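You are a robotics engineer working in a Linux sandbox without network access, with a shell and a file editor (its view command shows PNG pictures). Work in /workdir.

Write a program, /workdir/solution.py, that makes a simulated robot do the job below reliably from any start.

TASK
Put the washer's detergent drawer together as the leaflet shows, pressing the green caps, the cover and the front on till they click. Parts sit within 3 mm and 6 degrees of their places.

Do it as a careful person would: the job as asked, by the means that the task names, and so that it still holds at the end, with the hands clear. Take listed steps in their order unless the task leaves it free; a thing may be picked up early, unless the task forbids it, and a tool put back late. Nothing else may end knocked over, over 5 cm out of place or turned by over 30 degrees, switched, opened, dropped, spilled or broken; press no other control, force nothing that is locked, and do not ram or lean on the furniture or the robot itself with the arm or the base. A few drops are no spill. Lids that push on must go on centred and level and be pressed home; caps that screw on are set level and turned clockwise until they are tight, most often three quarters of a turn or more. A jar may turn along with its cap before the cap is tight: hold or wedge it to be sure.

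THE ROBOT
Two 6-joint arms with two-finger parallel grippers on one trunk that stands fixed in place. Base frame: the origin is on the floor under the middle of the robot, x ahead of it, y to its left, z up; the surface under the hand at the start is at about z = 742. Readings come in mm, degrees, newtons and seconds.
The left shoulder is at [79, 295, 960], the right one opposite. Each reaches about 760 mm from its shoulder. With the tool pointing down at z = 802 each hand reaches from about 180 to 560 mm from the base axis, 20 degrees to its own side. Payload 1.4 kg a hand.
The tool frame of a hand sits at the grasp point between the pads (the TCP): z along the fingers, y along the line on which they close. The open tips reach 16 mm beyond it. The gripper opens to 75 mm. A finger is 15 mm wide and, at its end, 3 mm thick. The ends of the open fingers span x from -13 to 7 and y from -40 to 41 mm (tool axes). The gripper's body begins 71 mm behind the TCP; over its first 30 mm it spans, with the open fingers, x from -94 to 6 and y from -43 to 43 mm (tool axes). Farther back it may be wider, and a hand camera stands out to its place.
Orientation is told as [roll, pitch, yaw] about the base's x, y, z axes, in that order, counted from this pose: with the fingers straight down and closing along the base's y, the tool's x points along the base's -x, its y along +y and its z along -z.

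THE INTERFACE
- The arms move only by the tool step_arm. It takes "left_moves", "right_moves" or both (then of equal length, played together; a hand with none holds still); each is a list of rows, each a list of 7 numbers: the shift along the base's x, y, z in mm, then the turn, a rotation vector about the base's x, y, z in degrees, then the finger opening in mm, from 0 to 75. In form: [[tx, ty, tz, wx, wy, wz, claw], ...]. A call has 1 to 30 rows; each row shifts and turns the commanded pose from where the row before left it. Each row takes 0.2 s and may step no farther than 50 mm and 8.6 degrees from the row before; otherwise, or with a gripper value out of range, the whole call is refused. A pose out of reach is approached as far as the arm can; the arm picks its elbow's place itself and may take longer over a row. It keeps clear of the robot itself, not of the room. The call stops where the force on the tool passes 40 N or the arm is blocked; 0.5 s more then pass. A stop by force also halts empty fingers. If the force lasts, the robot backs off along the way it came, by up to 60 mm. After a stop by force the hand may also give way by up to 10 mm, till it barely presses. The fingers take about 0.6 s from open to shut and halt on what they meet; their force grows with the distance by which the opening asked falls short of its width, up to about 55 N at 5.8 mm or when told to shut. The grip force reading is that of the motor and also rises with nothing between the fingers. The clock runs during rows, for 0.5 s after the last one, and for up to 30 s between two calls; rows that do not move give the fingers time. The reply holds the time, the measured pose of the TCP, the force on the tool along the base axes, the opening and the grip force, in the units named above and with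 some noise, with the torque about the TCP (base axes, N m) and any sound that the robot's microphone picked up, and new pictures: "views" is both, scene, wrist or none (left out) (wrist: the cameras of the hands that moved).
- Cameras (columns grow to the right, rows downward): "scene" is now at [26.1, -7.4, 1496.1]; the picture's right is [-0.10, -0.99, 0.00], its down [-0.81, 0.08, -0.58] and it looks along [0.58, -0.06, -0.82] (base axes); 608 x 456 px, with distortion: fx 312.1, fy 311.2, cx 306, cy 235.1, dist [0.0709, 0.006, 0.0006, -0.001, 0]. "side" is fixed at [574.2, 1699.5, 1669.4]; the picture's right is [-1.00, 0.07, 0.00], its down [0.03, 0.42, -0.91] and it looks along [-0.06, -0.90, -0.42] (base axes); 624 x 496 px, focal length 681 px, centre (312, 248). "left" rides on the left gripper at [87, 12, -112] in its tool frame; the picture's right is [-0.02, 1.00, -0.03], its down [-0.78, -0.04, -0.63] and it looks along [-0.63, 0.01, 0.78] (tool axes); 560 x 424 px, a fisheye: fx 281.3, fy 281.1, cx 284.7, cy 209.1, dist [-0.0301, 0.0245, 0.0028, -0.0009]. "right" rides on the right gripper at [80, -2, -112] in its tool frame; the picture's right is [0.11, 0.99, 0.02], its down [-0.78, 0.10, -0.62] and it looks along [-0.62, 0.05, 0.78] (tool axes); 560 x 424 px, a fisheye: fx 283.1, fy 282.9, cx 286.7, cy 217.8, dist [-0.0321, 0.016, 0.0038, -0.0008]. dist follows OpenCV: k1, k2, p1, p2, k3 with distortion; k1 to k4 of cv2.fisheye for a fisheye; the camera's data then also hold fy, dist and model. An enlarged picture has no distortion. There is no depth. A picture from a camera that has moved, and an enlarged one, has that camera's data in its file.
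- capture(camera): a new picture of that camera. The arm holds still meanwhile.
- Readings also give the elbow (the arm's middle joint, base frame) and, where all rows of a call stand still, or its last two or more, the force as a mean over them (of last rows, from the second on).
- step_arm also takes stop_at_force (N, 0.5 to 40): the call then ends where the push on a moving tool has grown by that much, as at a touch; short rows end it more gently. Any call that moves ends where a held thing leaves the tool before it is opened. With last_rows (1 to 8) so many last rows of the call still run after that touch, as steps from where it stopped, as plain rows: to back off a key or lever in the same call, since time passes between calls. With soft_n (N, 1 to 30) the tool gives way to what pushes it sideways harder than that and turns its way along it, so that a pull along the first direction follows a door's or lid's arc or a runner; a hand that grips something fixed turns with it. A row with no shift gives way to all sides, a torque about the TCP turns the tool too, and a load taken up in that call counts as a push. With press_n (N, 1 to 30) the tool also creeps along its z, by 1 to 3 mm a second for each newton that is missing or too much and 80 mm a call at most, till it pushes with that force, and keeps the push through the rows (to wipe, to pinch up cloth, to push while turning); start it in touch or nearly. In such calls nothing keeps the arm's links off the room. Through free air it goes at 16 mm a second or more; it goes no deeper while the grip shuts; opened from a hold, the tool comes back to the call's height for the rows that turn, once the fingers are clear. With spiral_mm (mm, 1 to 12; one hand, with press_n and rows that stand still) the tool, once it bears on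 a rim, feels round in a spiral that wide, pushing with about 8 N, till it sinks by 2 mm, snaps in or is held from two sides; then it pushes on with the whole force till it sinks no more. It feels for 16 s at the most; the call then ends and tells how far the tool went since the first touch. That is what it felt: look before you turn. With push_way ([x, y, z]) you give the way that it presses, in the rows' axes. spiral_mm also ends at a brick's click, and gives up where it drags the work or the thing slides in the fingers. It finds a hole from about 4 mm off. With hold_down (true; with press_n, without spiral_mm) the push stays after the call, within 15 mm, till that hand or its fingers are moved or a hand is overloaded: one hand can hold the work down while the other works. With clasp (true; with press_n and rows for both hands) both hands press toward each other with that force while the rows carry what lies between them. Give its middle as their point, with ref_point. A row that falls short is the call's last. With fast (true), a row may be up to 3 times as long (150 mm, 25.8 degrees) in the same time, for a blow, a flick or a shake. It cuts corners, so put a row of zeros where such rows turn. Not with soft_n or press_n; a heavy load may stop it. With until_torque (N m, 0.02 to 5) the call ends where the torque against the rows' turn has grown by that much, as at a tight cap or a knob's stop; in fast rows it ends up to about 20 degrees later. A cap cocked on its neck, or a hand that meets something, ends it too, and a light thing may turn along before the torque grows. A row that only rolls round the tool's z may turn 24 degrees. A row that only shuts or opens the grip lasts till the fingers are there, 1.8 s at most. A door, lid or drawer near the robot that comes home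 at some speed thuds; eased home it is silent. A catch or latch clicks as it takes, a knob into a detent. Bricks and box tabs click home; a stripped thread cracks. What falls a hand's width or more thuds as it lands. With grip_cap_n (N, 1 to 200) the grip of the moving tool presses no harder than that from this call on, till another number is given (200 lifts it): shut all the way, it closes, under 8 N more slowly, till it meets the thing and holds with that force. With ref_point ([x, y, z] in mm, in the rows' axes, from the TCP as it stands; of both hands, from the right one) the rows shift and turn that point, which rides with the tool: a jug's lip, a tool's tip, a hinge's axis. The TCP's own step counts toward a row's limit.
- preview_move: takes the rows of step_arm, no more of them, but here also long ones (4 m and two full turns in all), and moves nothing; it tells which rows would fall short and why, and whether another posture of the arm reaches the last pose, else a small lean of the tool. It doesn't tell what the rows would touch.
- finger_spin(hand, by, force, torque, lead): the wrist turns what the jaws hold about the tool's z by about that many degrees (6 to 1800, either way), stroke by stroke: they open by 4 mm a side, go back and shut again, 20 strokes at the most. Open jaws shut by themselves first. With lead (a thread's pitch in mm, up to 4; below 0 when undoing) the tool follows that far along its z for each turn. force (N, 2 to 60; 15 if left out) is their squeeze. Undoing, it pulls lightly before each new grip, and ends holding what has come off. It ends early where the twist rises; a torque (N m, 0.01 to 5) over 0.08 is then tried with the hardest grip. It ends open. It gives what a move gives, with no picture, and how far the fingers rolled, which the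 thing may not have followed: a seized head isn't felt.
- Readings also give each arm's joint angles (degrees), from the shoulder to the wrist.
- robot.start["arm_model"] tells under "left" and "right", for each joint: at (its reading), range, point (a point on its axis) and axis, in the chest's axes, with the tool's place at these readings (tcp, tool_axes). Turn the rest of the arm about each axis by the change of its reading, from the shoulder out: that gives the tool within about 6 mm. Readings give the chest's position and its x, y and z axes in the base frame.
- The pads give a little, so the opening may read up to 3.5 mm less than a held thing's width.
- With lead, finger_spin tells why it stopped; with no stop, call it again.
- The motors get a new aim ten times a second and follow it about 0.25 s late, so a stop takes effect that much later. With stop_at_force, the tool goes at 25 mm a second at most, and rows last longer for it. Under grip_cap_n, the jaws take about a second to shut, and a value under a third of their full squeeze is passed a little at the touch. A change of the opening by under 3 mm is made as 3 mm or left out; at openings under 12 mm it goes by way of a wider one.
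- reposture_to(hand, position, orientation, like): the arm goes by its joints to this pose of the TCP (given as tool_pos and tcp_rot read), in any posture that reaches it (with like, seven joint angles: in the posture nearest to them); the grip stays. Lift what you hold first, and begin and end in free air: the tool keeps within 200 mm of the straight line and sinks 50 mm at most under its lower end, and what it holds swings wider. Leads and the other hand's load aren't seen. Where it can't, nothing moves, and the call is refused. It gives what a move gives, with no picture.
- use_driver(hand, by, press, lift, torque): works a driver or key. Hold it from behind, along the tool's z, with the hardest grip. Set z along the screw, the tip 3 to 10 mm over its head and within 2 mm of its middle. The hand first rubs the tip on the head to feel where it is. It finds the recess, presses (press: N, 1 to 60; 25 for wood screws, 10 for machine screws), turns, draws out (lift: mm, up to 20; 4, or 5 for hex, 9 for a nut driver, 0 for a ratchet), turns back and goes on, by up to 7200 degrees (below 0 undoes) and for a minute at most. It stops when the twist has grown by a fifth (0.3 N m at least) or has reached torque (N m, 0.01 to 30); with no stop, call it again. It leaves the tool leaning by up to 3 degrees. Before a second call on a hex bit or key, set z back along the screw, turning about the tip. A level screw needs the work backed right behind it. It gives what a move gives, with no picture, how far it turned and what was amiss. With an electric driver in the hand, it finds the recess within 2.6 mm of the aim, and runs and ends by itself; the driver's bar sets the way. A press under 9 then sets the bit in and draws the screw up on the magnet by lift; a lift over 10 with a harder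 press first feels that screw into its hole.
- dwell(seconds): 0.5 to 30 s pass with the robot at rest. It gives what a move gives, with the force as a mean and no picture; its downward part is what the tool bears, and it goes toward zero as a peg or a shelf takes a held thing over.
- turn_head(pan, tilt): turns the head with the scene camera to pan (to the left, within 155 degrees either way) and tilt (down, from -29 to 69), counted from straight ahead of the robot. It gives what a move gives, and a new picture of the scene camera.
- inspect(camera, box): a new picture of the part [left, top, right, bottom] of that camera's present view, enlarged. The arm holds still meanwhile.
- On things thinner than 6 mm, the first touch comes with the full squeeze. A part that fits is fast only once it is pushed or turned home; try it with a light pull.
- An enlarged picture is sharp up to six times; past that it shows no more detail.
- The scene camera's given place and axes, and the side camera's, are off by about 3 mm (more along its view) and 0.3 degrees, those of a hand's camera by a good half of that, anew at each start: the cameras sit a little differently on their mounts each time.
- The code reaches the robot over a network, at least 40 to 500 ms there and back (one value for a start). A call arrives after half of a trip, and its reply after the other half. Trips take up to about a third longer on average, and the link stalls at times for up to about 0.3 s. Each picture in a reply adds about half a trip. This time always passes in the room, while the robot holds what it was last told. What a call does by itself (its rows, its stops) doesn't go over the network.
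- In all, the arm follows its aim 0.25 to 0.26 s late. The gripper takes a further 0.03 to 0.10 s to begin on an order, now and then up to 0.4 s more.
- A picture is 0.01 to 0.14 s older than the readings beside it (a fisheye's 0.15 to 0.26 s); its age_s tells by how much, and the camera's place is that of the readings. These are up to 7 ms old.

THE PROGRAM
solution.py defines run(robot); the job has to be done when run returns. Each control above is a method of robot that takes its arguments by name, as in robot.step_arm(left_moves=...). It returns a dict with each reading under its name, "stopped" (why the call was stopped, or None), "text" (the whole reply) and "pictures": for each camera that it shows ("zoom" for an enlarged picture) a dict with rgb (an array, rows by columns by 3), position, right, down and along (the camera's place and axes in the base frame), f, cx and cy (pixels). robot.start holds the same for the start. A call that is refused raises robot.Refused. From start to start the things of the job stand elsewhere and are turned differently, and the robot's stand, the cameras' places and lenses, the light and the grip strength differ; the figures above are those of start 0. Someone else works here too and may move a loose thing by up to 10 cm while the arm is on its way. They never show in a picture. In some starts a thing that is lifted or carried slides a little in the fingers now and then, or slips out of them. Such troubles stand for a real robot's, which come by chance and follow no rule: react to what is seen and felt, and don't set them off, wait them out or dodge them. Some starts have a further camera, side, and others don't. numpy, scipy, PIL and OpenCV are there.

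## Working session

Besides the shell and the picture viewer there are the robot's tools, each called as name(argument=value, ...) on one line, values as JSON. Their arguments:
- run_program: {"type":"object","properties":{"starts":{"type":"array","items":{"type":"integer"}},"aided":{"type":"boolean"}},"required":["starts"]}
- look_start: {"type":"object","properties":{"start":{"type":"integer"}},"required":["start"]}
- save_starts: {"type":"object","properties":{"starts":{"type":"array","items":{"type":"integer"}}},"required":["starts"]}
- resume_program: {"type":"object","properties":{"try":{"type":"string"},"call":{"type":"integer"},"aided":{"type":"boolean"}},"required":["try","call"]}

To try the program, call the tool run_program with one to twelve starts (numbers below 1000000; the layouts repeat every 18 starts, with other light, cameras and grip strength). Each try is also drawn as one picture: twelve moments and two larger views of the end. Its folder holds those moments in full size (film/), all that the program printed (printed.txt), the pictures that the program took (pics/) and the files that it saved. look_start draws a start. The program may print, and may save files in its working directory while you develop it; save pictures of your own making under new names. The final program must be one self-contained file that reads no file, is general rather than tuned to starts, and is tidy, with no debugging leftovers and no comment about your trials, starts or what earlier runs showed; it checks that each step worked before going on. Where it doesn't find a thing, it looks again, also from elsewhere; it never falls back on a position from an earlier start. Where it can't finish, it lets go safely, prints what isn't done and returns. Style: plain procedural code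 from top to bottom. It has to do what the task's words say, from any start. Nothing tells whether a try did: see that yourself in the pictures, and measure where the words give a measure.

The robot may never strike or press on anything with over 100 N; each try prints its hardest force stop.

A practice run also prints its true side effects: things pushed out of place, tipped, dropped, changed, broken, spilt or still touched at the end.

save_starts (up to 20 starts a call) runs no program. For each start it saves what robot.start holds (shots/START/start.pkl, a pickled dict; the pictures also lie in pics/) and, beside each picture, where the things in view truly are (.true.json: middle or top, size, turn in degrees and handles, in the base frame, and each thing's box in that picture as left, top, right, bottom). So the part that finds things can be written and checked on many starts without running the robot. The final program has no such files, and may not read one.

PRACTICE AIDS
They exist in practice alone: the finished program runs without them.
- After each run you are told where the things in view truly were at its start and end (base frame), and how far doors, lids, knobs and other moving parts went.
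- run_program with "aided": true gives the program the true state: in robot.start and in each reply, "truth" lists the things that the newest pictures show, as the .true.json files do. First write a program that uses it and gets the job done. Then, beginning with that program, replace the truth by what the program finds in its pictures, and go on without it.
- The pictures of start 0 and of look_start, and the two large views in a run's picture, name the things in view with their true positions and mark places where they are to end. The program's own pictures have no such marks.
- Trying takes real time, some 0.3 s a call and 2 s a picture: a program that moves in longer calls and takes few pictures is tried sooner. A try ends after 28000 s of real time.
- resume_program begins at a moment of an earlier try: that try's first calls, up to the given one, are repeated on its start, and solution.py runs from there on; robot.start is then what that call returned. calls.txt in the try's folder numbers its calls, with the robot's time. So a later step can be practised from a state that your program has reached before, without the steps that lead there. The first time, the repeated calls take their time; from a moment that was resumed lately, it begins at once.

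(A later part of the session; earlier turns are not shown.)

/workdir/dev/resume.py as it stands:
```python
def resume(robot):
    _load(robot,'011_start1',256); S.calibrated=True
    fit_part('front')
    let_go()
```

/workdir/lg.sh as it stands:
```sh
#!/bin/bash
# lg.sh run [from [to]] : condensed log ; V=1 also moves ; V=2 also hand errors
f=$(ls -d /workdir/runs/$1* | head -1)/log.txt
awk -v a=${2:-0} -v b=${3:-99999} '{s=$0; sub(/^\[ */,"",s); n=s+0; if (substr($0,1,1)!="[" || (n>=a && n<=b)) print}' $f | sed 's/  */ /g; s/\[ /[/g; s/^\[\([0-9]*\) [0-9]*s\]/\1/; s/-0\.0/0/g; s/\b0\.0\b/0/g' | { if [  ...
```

View /workdir/runs/027_start108/film.png

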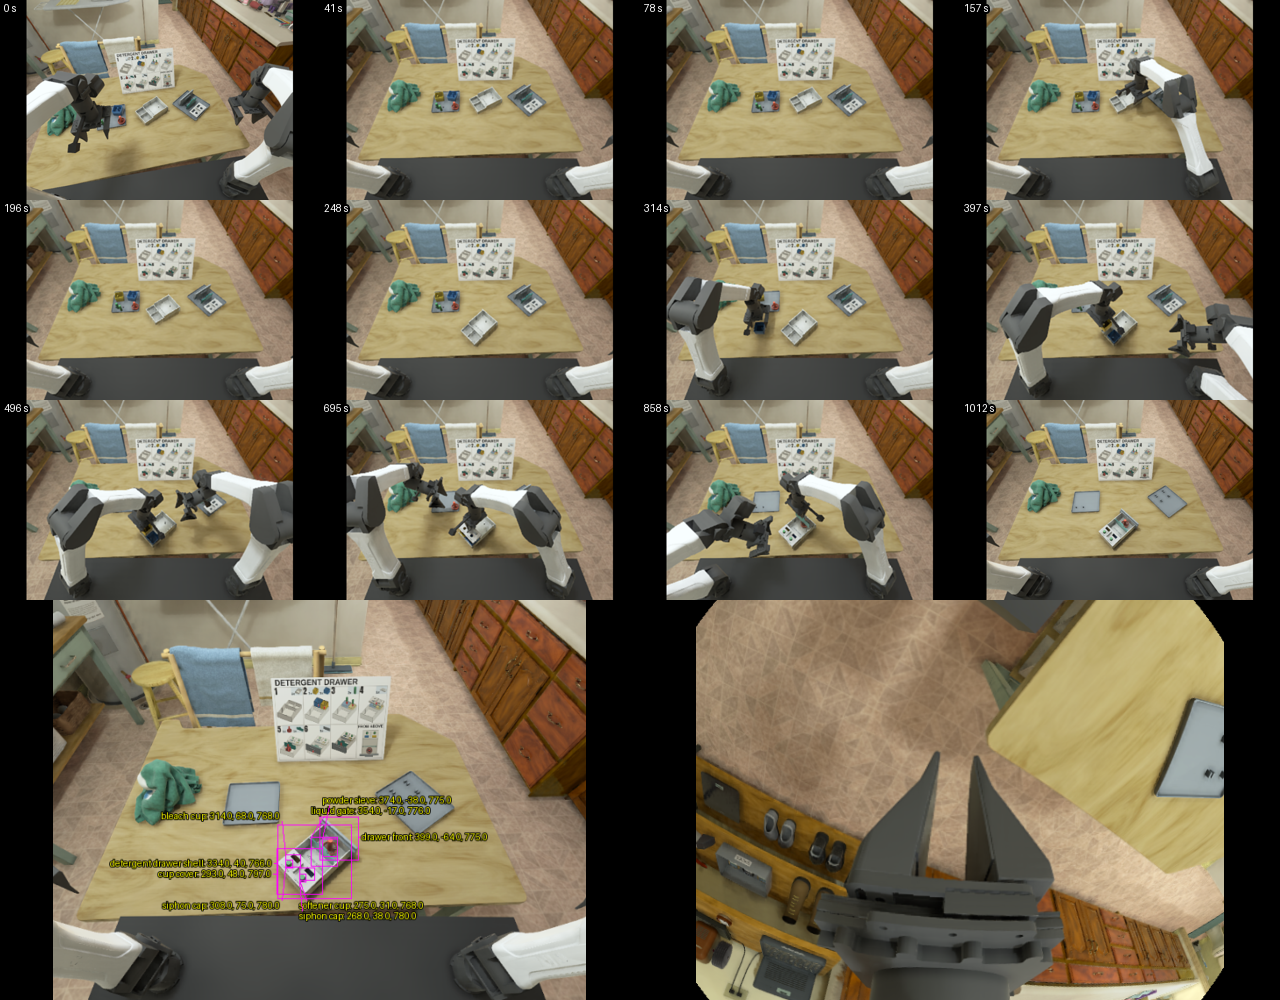

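```bash
cd /workdir && ./lg.sh 027_start107 70 100 | cut -c1-200; echo ------; ./lg.sh 027_start108 160 185 | cut -c1-200; cat mk.sh; diff -r src src_027 && echo same
```

```text
73 REG ['left'] {'softener cup': 0.91} (0.2s)
73 softener cup [595.2 68.4 763.6 -0.7 -0.6 -113.2] moved [-1.3 -0.1 -1.5 0.1 -0.3 -0.1]
73 > insert softener cup
74 plan_watch (array([472.5, -219.6, 947.9]), array([2.6, 16.9, 82.5, 56.2, -32.8, -50.2])) (1.4s)
77 REG ['right', 'left'] {'shell': 0.86, 'softener cup': 0.87} (0.8s)
77 shell [357.5 -1.3 746.9 0.1 -0.2 -134.9] moved [0.1 0.3 -0.1 0 0 0]
77 softener cup [417.3 -26.5 828.8 0.5 -0.8 -134.4] moved [-0.5 0 -0.2 0.2 -0.4 -0.4] VS SEAT [0.4 1.3 78.2 0.3 -0.6 0.5]
82 REG ['right', 'left'] {'shell': 0.8, 'softener cup': 0.85} (1.1s)
82 shell [357.5 -1.1 746.8 0.2 -0.2 -134.9] moved [0 0.1 0 0 0 0]
82 softener cup [415.9 -25.9 793.1 0.1 -0.3 -134.6] moved [0.2 -0.2 0.3 0.1 0.1 -0.4] VS SEAT [0.9 0 42.5 0 -0.1 0.3]
86 THREAD True 4 [0 0.4 2.5 -0.2] [0.2 0 -5.4 -0.2]
89 REG ['right', 'left'] {'shell': 0.78, 'softener cup': 0.84} (1.5s)
89 shell [357.5 -1.2 746.9 0.1 -0.2 -135.0] moved [0 0 0 0 0 -0.2]
89 softener cup [416.4 -26.0 773.1 0.1 -0.1 -135.5] moved [0 -0.2 0 0.2 0.2 0.3] VS SEAT [0.4 0.3 22.6 0 0.1 -0.4]
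90 . l 15 [0.1 0.1 -54.0] at [431.7 -34.4 797.5] F [0.7 -0.7 0] o 55.0 41.2 {'stop_at_force': 14} !! stopped in row 15 (left hand)
90 lower -> 2.2051770914349618
90 > release left 66
94 REG ['right', 'left'] {'shell': 0.76, 'softener cup': 0.73} (3.1s)
94 shell [366.2 -10.2 747.0 0.1 -0.1 -135.4] moved [8.7 -9.0 0.1 0.1 -0.1 -0.4]
94 softener cup [429.5 -39.8 749.6 1.0 -1.3 -135.1] moved [-0.6 0.2 -3.6 1.5 2.7 0.2] VS SEAT [0.1 6.5 -1.1 0.9 -1.2 0.3]
94 SETBACK insert the softener cup is not in its place
94 > locate shell
98 CONFIRM shell scene [] [0.88, 0.41, 0.88, 0.41] [369.3 -14.9 747.0 0.2 -0.3 -135.7] 0.975 o098_shell.jpg (0.5s)
98 > locate softener cup
99 CONFIRM softener cup scene [] [0.92, 0.57, 0.73, 0.59, 0.92, 0.58, 0.73, 0.6] [428.7 -40.3 749.3 0.6 -0.9 -135.7] 0.975 o099_softenercup.jpg (0.6s)
99 > fit_part softener cup
99 > fit_part bleach cup
99 PLAN left cost 46 lean 28 w 53 pick 9/73 put 20/63 end [389.2 -77.8 751.0 0.2 -0.3 -135.7]
99 > pick bleach cup
------
161 REG ['right', 'left'] {'shell': 0.88, 'bleach cup': 0.82} (0.6s)
161 shell [348.9 1.7 739.2 -0.2 -0.1 44.6] moved [-0.1 0 0 0 0 0]
161 bleach cup [329.5 64.9 785.2 -0.1 -0.4 45.5] moved [-0.2 0.1 0.2 -0.4 -0.1 -0.8] VS SEAT [0.8 -0.8 42.5 0.1 -0.3 0.9]
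170 THREAD True 9 [-0.7 -0.6 2.3 0] [-1.0 0.6 -0.4 -0.2] [-0.4 1.0 -1.2 0] [0.5 -0.2 -2.0 -0.1] [0.5 -0.2 -2.0 -0.1] [0.5 -1.0 -2.0 -0.2] [1.2 0.5 -4.5 -0.1]
173 REG ['right', 'left'] {'shell': 0.88, 'bleach cup': 0.88} (0.7s)
173 shell [349.0 1.5 739.2 -0.2 -0.1 44.5] moved [0.1 -0.2 0 0 0 -0.1]
173 bleach cup [328.5 63.6 767.2 0 0.5 44.0] moved [0.5 0 -0.1 -0.2 0.6 0.4] VS SEAT [-0.9 -0.7 24.5 0.2 0.6 -0.5]
174 . l 15 [0.9 -0.4 -54.7] at [323.5 48.4 802.2] F [0.7 -0.4 0.1] o 52.2 42.8 {'stop_at_force': 14} !! stopped in row 11 (left hand)
174 lower -> 5.170858242174177
175 . l 15 [2.0 -0.5 -52.8] at [321.3 50.3 802.1] F [1.1 -1.0 0.8] o 52.2 42.1 {'stop_at_force': 22} !! stopped in row 10 (left hand)
175 lower -> 5.125362209866125
176 . l 19 [4.4 -2.5 -68.7] at [321.1 51.7 803.2] F [1.8 -2.4 1.2] o 52.2 42.4 {'stop_at_force': 26} !! stopped in row 12 (left hand)
176 lower -> 6.285735539638722
177 . l 23 [4.7 -4.0 -89.8] at [319.3 52.8 802.5] F [0.3 -0.4 1.2] o 52.5 43.0 {'stop_at_force': 30} !! stopped in row 13 (left hand)
177 lower -> 5.67927109886989
178 . l 22 [6.7 -5.2 -114.2] at [315.8 55.1 801.3] F [0.8 -0.9 2.7] o 52.5 43.8 {'stop_at_force': 34} !! stopped in row 12 (left hand)
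178 lower -> 4.660111164491354
180 REG ['right', 'left'] {'shell': 0.86, 'bleach cup': 0.89} (1.1s)
180 shell [344.9 4.6 739.7 -0.4 -0.3 43.6] moved [-4.1 3.1 0.5 0 -0.2 -0.9]
180 bleach cup [325.0 67.6 744.5 -0.2 0.9 43.9] moved [0.6 -1.0 2.8 1.6 0.6 -0.8] VS SEAT [-0.8 0.1 1.5 0.2 1.2 0.2]
180 SETBACK insert the bleach cup does not go home
180 > locate shell
184 CONFIRM shell scene [] [0.86, 0.49, 0.86, 0.49] [342.1 7.1 739.3 -0.3 -0.2 43.6] 0.979 o184_shell.jpg (0.5s)
184 > fit_part bleach cup
184 > insert bleach cup
185 plan_watch (array([360.4, -99.3, 905.8]), array([17.1, 18.7, 93.0, 65.6, -52.0, -86.6])) (1.4s)
#!/bin/bash
cd /workdir
if [ "$1" = final ]; then cat src/[a-z]_*.py > solution.py; else cat src/[a-z]_*.py dev/tail.py > solution.py; fi
python3 -c "import solution" && wc -l solution.py
same
```

```bash
cd /workdir && ./mk.sh final && wc -l solution.py && sed -n 1,520p solution.py
```

```text
1566 solution.py
1566 solution.py
"""Put the washer's detergent drawer together.

Every part has a small solid model whose edges are fitted to enlarged pictures.
The shell is first set where both arms reach it. Then, in the leaflet's order, one
hand brings each part while the other hand's camera watches from the side.
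Lengths are in mm, angles in degrees, and poses are 4 x 4 matrices.
"""
from functools import lru_cache
from itertools import product
from types import SimpleNamespace

import cv2
import numpy as np
from scipy.spatial import ConvexHull, cKDTree
from scipy.spatial.transform import Rotation

HANDS = ("left", "right")
OTHER = {"left": "right", "right": "left"}
DOWN = np.diag([-1.0, 1.0, -1.0])
S = SimpleNamespace()  # all that is known during one run


class Setback(Exception):
    """A step did not work out and has to be tried anew."""


# ---------------------------------------------------------------- poses

def rot(vector):
    return cv2.Rodrigues(np.radians(np.asarray(vector, float)))[0]


def pose(position=(0, 0, 0), axes=np.eye(3)):
    T = np.eye(4)
    T[:3, :3], T[:3, 3] = axes, position
    return T


def turned(yaw, position=(0, 0, 0)):
    return pose(position, rot([0, 0, yaw]))


def inv(T):
    return pose(-T[:3, :3].T @ T[:3, 3], T[:3, :3].T)


def apply(T, points):
    return np.asarray(points, float) @ T[:3, :3].T + T[:3, 3]


def diff(A, B):
    """The shift and the rotation vector that take pose B to pose A."""
    turn = Rotation.from_matrix(A[:3, :3] @ B[:3, :3].T).as_rotvec(degrees=True)
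    return np.r_[A[:3, 3] - B[:3, 3], turn]


def nudge(T, change):
    return pose(T[:3, 3] + change[:3], rot(change[3:6]) @ T[:3, :3])


def raised(T, height):
    return pose((0, 0, height)) @ T


def size(vector):
    return float(np.linalg.norm(vector))


def unit(vectors):
    return vectors / (np.linalg.norm(vectors, axis=-1, keepdims=True) + 1e-12)


def spread(shift, turn):
    """A pose's covariance from its standard deviations (one or three each)."""
    return np.diag(np.r_[np.ones(3) * shift, np.ones(3) * turn] ** 2)


# ---------------------------------------------------------------- shapes
# A shape is a list of convex solids, each given by its corners. A part's origin is the
# middle of its foot; when it is in its place, its y axis points to the drawer's back.
# A hole is drawn as a very thin solid on its face.

def box(xs, ys, zs):
    return np.array(list(product(xs, ys, zs)), float)


def bevelled(xs, ys, zs, bevel):
    x, y, z = [(min(v) + bevel, max(v) - bevel) for v in (xs, ys, zs)]
    return np.vstack([box(xs, y, z), box(x, ys, z), box(x, y, zs)])


def plate(half_outline, ys):
    return np.vstack([box((-x, x), ys, [z]) for x, z in half_outline])


def lathe(x, y, profile, sides=24):
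    a = np.arange(sides) * 2 * np.pi / sides
    return np.vstack([np.c_[x + r * np.cos(a), y + r * np.sin(a), 0 * a + z] for r, z in profile])


def tube(half_x, half_y, radius, section, steps):
    """A wall of the given cross-section round a rectangle with rounded corners."""
    cuts = []
    for k, (sx, sy) in enumerate(((1, 1), (-1, 1), (-1, -1), (1, -1))):
        for a in np.pi / 2 * (k + np.arange(steps + (half_x > radius)) / steps):
            cuts.append([(sx * (half_x - radius) + (radius + out) * np.cos(a),
                          sy * (half_y - radius) + (radius + out) * np.sin(a), z) for out, z in section])
    # Each piece reaches a hair into the next, so that their joint is one of its own edges.
    return [np.vstack([a, b, b + 0.1 * unit(c - b)]) for a, b, c in zip(*(np.roll(cuts, -k, 0) for k in range(3)))]


def shell_shape():
    solids = [box((-57, 57), (-88, 91), (0, 3)), plate([(64, 0), (64, 46), (61.7, 50)], (-91, -88)),
              box((-57, 57), (88, 91), (0, 34)), box((-57, 57), (30, 33), (0, 34)),
              box((4, 7), (30, 91), (0, 34)), lathe(0, -60, [(3.85, 2), (3.85, 22.6), (3.05, 24.1)])]
    for s in (-1, 1):
        solids += [box((54 * s, 57 * s), (-88, 28), (0, 50)), box((54 * s, 57 * s), (28, 91), (0, 34))]
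        for k in (-1, 1):
            solids.append(np.vstack([box((49 * s, 54 * s), (1.9 * k - 30, 5 * k - 30), (2, 43)),
                                     box((49 * s, 54 * s), (3.9 * k - 30, 5 * k - 30), [47])]))
    return solids


def cup_shape(half_x):
    section = [(-1.1, 0), (-0.2, 1.3), (0, 45.6), (-0.4, 46), (-1.5, 46), (-1.9, 45.6), (-2.1, 0)]
    return tube(half_x, 27.1, 4, section, 3) + [box((1.8 - half_x, half_x - 1.8), (-25.3, 25.3), (1, 2)),
                                                lathe(0, 10, [(3.8, 1), (3.8, 38.1), (3.2, 40.1)])]


def cap_shape():
    return [lathe(0, 0, [(7.3, 0), (7.4, 0.8), (7.4, 53.6), (6.6, 55.6)], 32)]


def sieve_shape():
    return tube(23.1, 23.1, 23.1, [(0, 0), (0, 11.8), (-2.8, 11.8), (-2.8, 0)], 10) + [
        lathe(0, 0, [(22, 0), (22, 2)]), lathe(0, 0, [(7.55, 1), (7.55, 57.8), (6.65, 60)], 32)]


def gate_shape():
    return [plate([(51, 0), (53.5, 3), (53.5, 43.9)], (-1.5, 1.5)), plate([(20, 43.9), (16, 61.9)], (-1.5, 1.5))]


def cover_shape():
    solids = [box((-57, 57), (-30.6, 30.6), (0, 10.6)), bevelled((0.8, 5.2), (-17.7, 17.7), (8, 26.6), 0.6)]
    for x in (-25, 30.5):
        solids += [lathe(x, 10, [(8.75, 10.6), (8.75, 10.65)]),
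                   box((x - 14.7, x + 14.7), (-21.8, -8.2), (10.6, 10.65))]
    return solids


def front_shape():
    solids = [bevelled((-71, 71), (-2.8, 5.1), (0, 66), 1.3), bevelled((-29.5, 29.5), (-11.7, -1), (37.5, 46.5), 1.3),
              box((-70.4, 70.4), (4, 12.1), (49.5, 53.5))]
    for s in (-1, 1):
        lip = 58.3 * s, 70.4 * s
        solids += [box((64.5 * s, 70.4 * s), (4, 9.5), (0, 50)),
                   np.vstack([box(lip, (9.4, 12.1), (4, 50)), box(lip, (10.7, 12.1), [0])])]
    return solids


def hand_shape(opening):
    """Fingers, gripper body, wrist and camera, in the tool frame."""
    sections = [(14.3, -5.3, 5.5, 0, 2.4), (8, -11.2, 5.7, 0, 3.5), (0, -18.8, 5.9, 0.15, 4.7),
                (-15, -31.7, 6.3, 0.95, 7.4), (-30, -44.6, 6.3, 1.8, 14.3), (-45, -58, 6.3, 2.5, 21.4),
                (-62, -94, 6.3, 3, 35), (-78, -94, 6.3, 3, 35)]
    solids = [box((-94, 6), (-44, 44), (-101, -71)), lathe(-44, 0, [(33, -101), (40, -230)], 8),
              box((70, 100), (-18, 22), (-130, -100)), box((-20, 75), (-4, 10), (-123, -111))]
    for s in (-1, 1):
        cuts = [box((x0, x1), (s * (opening / 2 + y0), s * (opening / 2 + y1)), [z]) for z, x0, x1, y0, y1 in sections]
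        solids += [np.vstack(pair) for pair in zip(cuts, cuts[1:])]
    return solids


def distance_to(model, points):
    """How far each point lies outside the model (below zero: inside)."""
    batches = np.array_split(points, len(points) // 1000 + 1)
    heights = (batch @ model.planes[:, :3].T + model.planes[:, 3] for batch in batches)
    return np.concatenate([np.maximum.reduceat(each, model.first, axis=1).min(1) for each in heights])


def build(solids, step=2.0):
    """A model: the solids' face planes, and points along their outer edges.

    A row of its edges holds a point, the edge's direction, the normals of the two faces,
    a weight, and -1 at a hole or else 1."""
    planes, first, rows = [], [], []
    for corners in solids:
        hull = ConvexHull(corners)
        first.append(sum(map(len, planes)))
        planes.append(np.unique(hull.equations.round(6), axis=0))
        solid = 1 if np.ptp(corners[:, 2]) > 0.1 else -1
        for (face, k), neighbour in np.ndenumerate(hull.neighbors):
            n1, n2 = hull.equations[[face, neighbour], :3]
            if neighbour > face and n1 @ n2 < 0.9999:
                a, b = corners[np.delete(hull.simplices[face], k)]
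                count = max(1, round(size(b - a) / step))
                rest = np.r_[unit(b - a), n1, n2, min(1, size(b - a) / step), solid]
                rows.append(np.c_[a + np.outer(np.arange(count) + 0.5, b - a) / count, np.tile(rest, (count, 1))])
    edges = np.vstack(rows)
    model = SimpleNamespace(planes=np.vstack(planes), first=np.array(first), corners=np.vstack(solids), dark=False)
    points, n1, n2 = edges[:, :3], edges[:, 6:9], edges[:, 9:12]
    cosine = np.sum(n1 * n2, 1, keepdims=True)
    probes = [0.02 * unit(a - cosine * b) - 0.001 * b for a, b in ((n1, n2), (n2, n1))]
    model.edges = edges[np.all([distance_to(model, points + s * p) > 0 for p in probes for s in (1, -1)], 0)]
    cloud = np.vstack([model.corners, points])
    model.cloud = cloud[np.unique(np.round(cloud / 7), axis=0, return_index=True)[1]]
    model.bounds = np.array([model.corners.min(0), model.corners.max(0)])
    return model


@lru_cache(None)
def hand_model(opening, with_camera=True):
    solids = hand_shape(opening)
    model = build(solids if with_camera else solids[:2] + solids[4:])
    model.edges, model.dark = model.edges[model.edges[:, 2] > -22], True
    return model


# ---------------------------------------------------------------- parts

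def part(shape, hue, holds, turns=(0,), twins=(), on="shell", seat=None, entry=0, clicks=False):
    """What is known of a part beforehand.

    hue: the range of its colour (None: white or grey).
    holds: for each way to grip it the middle of the pads, the axis on which they close,
        its width there, and how far the fingers may slant sideways.
    turns: the turns about z that leave it alike; twins: those that leave it nearly so.
    on, seat: what it goes on, and where; entry: how far above the seat it first meets that.
    clicks: it has to be pressed home."""
    return SimpleNamespace(shape=shape, model=build(shape), hue=hue, holds=holds, turns=turns, twins=twins,
                           on=on, seat=seat, entry=entry, clicks=clicks)


def cup(half_x, hue, seat_x):
    return part(cup_shape(half_x), hue, twins=(90, 180, 270), seat=(seat_x, 60.5, 3.7), entry=30,
                holds=[((0, 0, 40), 1, 54.2, 0), ((0, 0, 38), 0, 2 * half_x, 0)])


def cap(on):
    return part(cap_shape(), (75, 175), turns=ROUND, on=on, seat=(0, 10, 7.2), entry=33, clicks=True,
                holds=[((0, 0, 46), 1, 15, 0)])


ROUND = tuple(range(0, 360, 15))
PARTS = {  # in the leaflet's order
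    "shell": part(shell_shape(), None, twins=(180,),
                  holds=[((55.5, 0, 32), 0, 3, 0), ((-55.5, 0, 32), 0, 3, 0), ((-24, 31.5, 20), 1, 3, 0)]),
    "softener cup": cup(28.6, (170, 255), -25),
    "bleach cup": cup(23.1, (25, 85), 30.5),
    "first cap": cap("softener cup"),
    "second cap": cap("bleach cup"),
    "cover": part(cover_shape(), None, twins=(180,), seat=(0, 60.5, 42.9), entry=15, clicks=True,
                  holds=[((3, 0, 19.5), 0, 4.6, 0)]),
    "sieve": part(sieve_shape(), (-30, 26), turns=ROUND, seat=(0, -60, 4.2), entry=20,
                  holds=[((0, 0, 49), 1, 15, 0)]),
    "gate": part(gate_shape(), (130, 215), turns=(0, 180), seat=(0, -30, 4.1), entry=45,
                 holds=[((0, 0, 47), 1, 3, 34)]),
    "front": part(front_shape(), None, twins=(180,), seat=(0, -97.1, 1.1), entry=49.2, clicks=True,
                  holds=[((0, 1.1, 59), 1, 8, 34)]),
}
STEPS = list(PARTS)[1:]


def shell_with(names):
    """One model of the shell and of these parts in their places."""
    def place(name):
        return 0 if name == "shell" else np.add(PARTS[name].seat, place(PARTS[name].on))

    return build([solid + place(name) for name in ("shell", *names) for solid in PARTS[name].shape])


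# ---------------------------------------------------------------- fitting a model to a picture
# A body is (model, its pose in the camera's frame, scale). A change of a body has seven
# numbers: shift, rotation vector, and growth in percent.

def camera_pose(picture):
    u, _, v = np.linalg.svd(np.array([picture["right"], picture["down"], picture["along"]], float).T)
    return pose(picture["position"], u @ v)


def pixels(picture, points):
    """Where points of the camera's frame appear in its picture."""
    points = np.atleast_2d(points)
    x, y = points[:, :2].T / np.maximum(points[:, 2], 1e-3)
    k = picture.get("dist")
    if picture.get("model") == "fisheye":
        r = np.hypot(x, y) + 1e-12
        t = np.arctan(r)
        gain = t * np.polyval([k[3], k[2], k[1], k[0], 1], t * t) / r
        x, y = x * gain, y * gain
    elif k is not None:
        r = x * x + y * y
        gain = np.polyval([k[4], k[1], k[0], 1], r) + 2 * k[2] * y + 2 * k[3] * x
        x, y = x * gain + k[3] * r, y * gain + k[2] * r
    return np.stack([picture["f"] * x + picture["cx"], picture.get("fy", picture["f"]) * y + picture["cy"]], 1)


def in_frame(picture, points):
    uv = pixels(picture, points)
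    return (points[:, 2] > 10) & np.all((uv > 3) & (uv < np.array(picture["rgb"].shape[1::-1]) - 4), 1)


def features(picture):
    """Brightness and two colour differences, on a roughly logarithmic scale."""
    if "features" not in picture:
        light = np.log(cv2.GaussianBlur(np.asarray(picture["rgb"], np.float32), (0, 0), 0.7) + 60)
        picture["features"] = light @ np.float32([[1 / 3, 1, 0.5], [1 / 3, -1, 0.5], [1 / 3, 0, -1]])
    return picture["features"]


def hidden(body, points):
    """Which points of the camera's frame the body hides."""
    model, M, scale = body
    back = inv(M)
    at_point = (apply(back, points) / scale @ model.planes[:, :3].T + model.planes[:, 3]).astype(np.float32)
    fall = at_point - (model.planes[:, :3] @ back[:3, 3] / scale + model.planes[:, 3]).astype(np.float32)
    fall[np.abs(fall) < 1e-6] = 1e-6
    crossing = at_point / fall
    enters = np.maximum.reduceat(np.where(fall > 0, crossing, 0), model.first, axis=1)
    leaves = np.minimum.reduceat(np.where(fall < 0, crossing, 1), model.first, axis=1)
    return (np.minimum(leaves, 1) - np.maximum(enters, 0)).max(1) * np.linalg.norm(points, axis=1) > 0.02


def visible_edges(picture, body, others=(), most=900):
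    """The body's edges that show in the picture, their points, and which of them are outlines."""
    model, M, scale = body
    edges = model.edges
    sight = inv(M)[:3, 3] / scale - edges[:, :3]
    n1, n2 = edges[:, 6:9], edges[:, 9:12]
    faces1, faces2 = np.sum(sight * n1, 1) > 0, np.sum(sight * n2, 1) > 0
    outline = faces1 != faces2
    points = apply(M, edges[:, :3] * scale)
    crease = faces1 & (np.sum(n1 * n2, 1) < 0.65) & (not model.dark)
    keep = np.flatnonzero(in_frame(picture, points) & (outline | crease))
    keep = keep[::len(keep) // most + 1]
    for blocker in (body, *others):
        keep = keep[~hidden(blocker, points[keep])]
    return edges[keep], points[keep], outline[keep]


def project_edges(picture, points, directions):
    """Edge points in the picture, their normals there, and how a shift moves them along these."""
    uv = pixels(picture, points)
    slope = np.stack([(pixels(picture, points + axis * 0.01) - uv) * 100 for axis in np.eye(3)], 2)
    normal = unit(np.einsum("nij,nj->ni", slope, directions))[:, ::-1] * [-1, 1]
    return uv, normal, np.einsum("ni,nij->nj", normal, slope)


def scan_edges(picture, body, others, reach):
    """Seek steps of colour across each visible edge, up to reach pixels to either side."""
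    edges, points, outline = visible_edges(picture, body, others, 900 if reach < 8 else 450)
    if len(edges) < 12:
        return None
    M = body[1]
    uv, normal, gain = project_edges(picture, points, edges[:, 3:6] @ M[:3, :3].T)
    offsets = np.arange(-reach - 1, reach + 1.01, 0.5)
    line = uv[:, None] - 0.5 + normal[:, None] * offsets[:, None]
    along = (normal[:, ::-1] * [1, -1])[:, None]
    colour = np.mean([cv2.remap(features(picture), (line + k * along).astype(np.float32), None, cv2.INTER_CUBIC,
                                borderMode=cv2.BORDER_REPLICATE) for k in (-1.5, 0, 1.5)], 0)
    steps = colour[:, 2:] - colour[:, :-2]
    height = np.linalg.norm(steps, axis=2)
    a, b, c = height[:, :-2], height[:, 1:-1], height[:, 2:]
    peak = (b > a) & (b >= c)
    # Of two faces that meet, the one that looks more upward is the brighter.
    between = (edges[:, 6:9] - edges[:, 9:12]) @ M[:3, :3].T
    upward = between @ picture["eye"][2, :3]
    brighter = np.sign(np.sum(between * gain, 1) * upward) * (np.abs(upward) > 0.3) * ~outline * edges[:, 13]
    peak &= steps[:, 1:-1, 0] * brighter[:, None] >= 0
    # Edges that run in a rare direction count more, or a long part could slide along itself.
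    usual = normal.T * edges[:, 12] @ normal / edges[:, 12].sum() + 0.02 * np.eye(2)
    weight = edges[:, 12] * (0.3 + 0.35 * np.sum(normal @ np.linalg.inv(usual) * normal, 1))
    lever = points - M[:3, 3]
    return SimpleNamespace(J=np.c_[gain, np.radians(np.cross(lever, gain)), np.sum(gain * lever, 1) / 100],
                           offset=offsets[2:-2] + 0.25 * peak * (a - c) / np.minimum(a - 2 * b + c, -1e-9),
                           strength=peak * b * b / (b * b + 0.025 ** 2) * weight[:, None],
                           total=weight.sum(), per_mm=np.median(np.linalg.norm(gain, axis=1)))


def match(scan, change, width):
    """Pair each edge with its nearest step: the normal equations and the share of edges found."""
    width = width * np.hypot(1.0, 0.25 * scan.per_mm)
    likely = scan.strength * np.exp(-0.5 * ((scan.offset - (scan.J @ change)[:, None]) / width) ** 2)
    best = np.arange(len(likely)), likely.argmax(1)
    weighted = scan.J.T * likely[best] / (1.5 + (0.4 * scan.per_mm) ** 2)
    return weighted @ scan.J, weighted @ scan.offset[best], likely[best].sum() / scan.total


def sway(scan, doubt):
    """By how many pixels the edges may be off."""
    return np.sqrt(np.mean(np.sum(scan.J @ doubt * scan.J, 1)))


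def best_change(scan, doubt):
    """Search by annealed sampling for the change that lays the most edges on steps of colour."""
    J, strength = scan.J.astype(np.float32), scan.strength.astype(np.float32)
    count, length = strength.shape
    firmness, stiffness = np.linalg.inv(doubt), scan.J.T @ scan.J / count
    changes = S.rng.multivariate_normal(np.zeros(7), doubt, 3000, method="cholesky")
    changes[0] = 0
    for blur in np.geomspace(max(sway(scan, doubt) / 4, 1), 0.7, 9):
        score = np.minimum(cv2.GaussianBlur(strength, (int(blur * 6) * 2 + 1, 1), blur * 2) * blur * 5,
                           cv2.dilate(strength, np.ones((1, int(blur * 4) * 2 + 1))))
        score[:, [0, -1]] = 0
        cells = np.clip((changes.astype(np.float32) @ J.T * 2 + length / 2).astype(np.int32), 0, length - 1)
        merit = score.ravel()[cells + np.arange(count) * length].mean(1)
        merit = merit - 0.002 * np.sum(changes @ firmness * changes, 1)
        best = changes[np.argsort(-merit)[:40]]
        scatter = np.linalg.inv(4 * stiffness / blur ** 2 + 4 * firmness)
        changes = np.vstack([best, np.repeat(best, 25, 0)
                             + S.rng.multivariate_normal(np.zeros(7), scatter, 1000, method="cholesky")])
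    return best[0]


def fit(picture, body, doubt, others=(), tries=1):
    """Fit a body whose change has the covariance doubt. Gives (share of edges found, body)."""
    model, guess, scale = body
    firmness = np.linalg.inv(doubt)

    def changed(change):
        return model, nudge(guess, change), scale + change[6] / 100

    best = 0.0, body
    first = scan_edges(picture, body, others, 1)
    for attempt in range(tries if first else 0):
        total = S.rng.multivariate_normal(np.zeros(7), doubt, method="cholesky") * min(attempt, 1)
        for share in (1, 0.1, 0, 0):
            scan = scan_edges(picture, changed(total), others, int(min(70, 5 + 2.5 * sway(first, doubt * share))))
            if scan is None:
                break
            if share:
                total = total + best_change(scan, doubt * share)
                continue
            change = np.zeros(7)
            for width in (1.6, 1.3, 1, 1):
                H, g, found = match(scan, change, width)
                change = np.linalg.solve(H + firmness, g - firmness @ total)
            total = total + change
        else:
            best = max(best, (found, changed(total)), key=lambda result: result[0])
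        if best[0] > 0.8:
            break
    return best


def coloured(picture, hue):
    """The pixels that may belong to a part of this hue."""
    hsv = cv2.cvtColor(cv2.GaussianBlur(np.asarray(picture["rgb"], np.float32) / 255, (0, 0), 1), cv2.COLOR_RGB2HSV)
    if hue is None:
        return hsv[..., 1] < 0.33
    return ((hsv[..., 0] - hue[0]) % 360 < hue[1] - hue[0]) & (hsv[..., 1] > (0.3 if hue[0] < 60 else 0.14))


def edge_maps(picture, hue):
    """For eight directions: how strong an edge of this hue lies near each second pixel."""
    gx, gy = (cv2.Sobel(features(picture), cv2.CV_32F, *order) / 8 for order in ((1, 0), (0, 1)))
    steps = np.array([np.sum((gx * np.cos(a) + gy * np.sin(a)) ** 2, 2) for a in np.arange(8) * np.pi / 8], np.float32)
    near = cv2.dilate(coloured(picture, hue).astype(np.uint8), np.ones((3, 3)))
    maps = steps / (steps + 0.035 ** 2) * (steps > 0.85 * steps.max(0)) * near
    return np.array([cv2.GaussianBlur(cv2.dilate(m, np.ones((3, 3))), (0, 0), 0.8)[::2, ::2] for m in maps])


def sweep(picture, name, stances, cells):
    """Slide a part's edges over the picture, in each stance and round each cell (x, y) of the table.

    Gives the best few world poses."""
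    model, eye = PARTS[name].model, picture["eye"]
    reach = int(16 * picture["f"] / (eye[2, 3] - S.table)) + 1
    maps = np.pad(edge_maps(picture, PARTS[name].hue), ((0, 0), (reach, reach), (reach, reach)))
    windows = np.lib.stride_tricks.sliding_window_view(maps, (2 * reach + 1,) * 2, (1, 2))
    span = int(max(size(np.ptp(model.bounds, axis=0)), 90) / 32 * reach)
    busy = span * cv2.blur(maps.max(0), (span, span))[reach:-reach, reach:-reach]
    hits = []
    for x, y in cells:
        u, v = (pixels(picture, apply(inv(eye), (x, y, S.table + 25)))[0] / 2).astype(int)
        if not (0 <= v < busy.shape[0] and 0 <= u < busy.shape[1] and busy[v, u] > 1):
            continue
        for stance in stances:
            T = pose((x, y, 0)) @ stance
            M = inv(eye) @ T
            edges, points, _ = visible_edges(picture, (model, M, S.scale), most=130)
            if len(edges) < 25:
                continue
            uv, normal, _ = project_edges(picture, points, edges[:, 3:6] @ M[:3, :3].T)
            direction = np.round(np.arctan2(normal[:, 1], normal[:, 0]) * 8 / np.pi).astype(int) % 8
            score = windows[direction, (uv[:, 1] / 2).astype(int), (uv[:, 0] / 2).astype(int)].mean(0)
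            peaks = score * (score == cv2.dilate(score, np.ones((5, 5))))
            middle = points.mean(0)
            for row, column in zip(*np.unravel_index(np.argsort(-peaks, None)[:2], score.shape)):
                was = eye[:3, :3] @ middle
                now = eye[:3, :3] @ (middle + np.array([column - reach, row - reach, 0]) * 2 * middle[2] / picture["f"])
                hits.append((peaks[row, column], pose(now * was[2] / now[2] - was) @ T))
    chosen = []
    for _, T in sorted(hits, key=lambda hit: -hit[0])[:150]:
        if len(chosen) < 8 and all(size(diff(T, other)) > 14 for other in chosen):
            chosen.append(T)
    return chosen


# ---------------------------------------------------------------- the arms
# Joint angles here are: swing, shoulder (from upright), elbow (from straight), wrist pitch,
# wrist side tilt and roll. "Motor" poses are as the robot reads them, all others are true poses.

JOINTS_FROM = np.array([-120, -60, 20, -70, -85, -116.5])
JOINTS_TO = np.array([120, 115, 148, 100, 85, 116.5])


def motor_pose(reply, hand):
    turn = Rotation.from_euler("xyz", reply[hand + "_tcp_rot"], degrees=True).as_matrix()
    return pose(reply[hand + "_tool_pos"], turn @ DOWN)


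def new_arm(start, hand):
    model = start["arm_model"][hand]
    point, axis = np.array(model["point"]), np.array(model["axis"])
    wrist = point[5] + axis[5] * (axis[5] @ (point[4] - point[5]))
    return SimpleNamespace(base=np.r_[point[0, :2], point[1, 2]] + start["chest position"],
                           offset=size(point[1, :2] - point[0, :2]),
                           links=(size(point[3] - point[1]), size(point[4] - point[3]), size(wrist - point[4])),
                           tool=np.array(model["tool_axes"]) @ (model["tcp"] - wrist),
```

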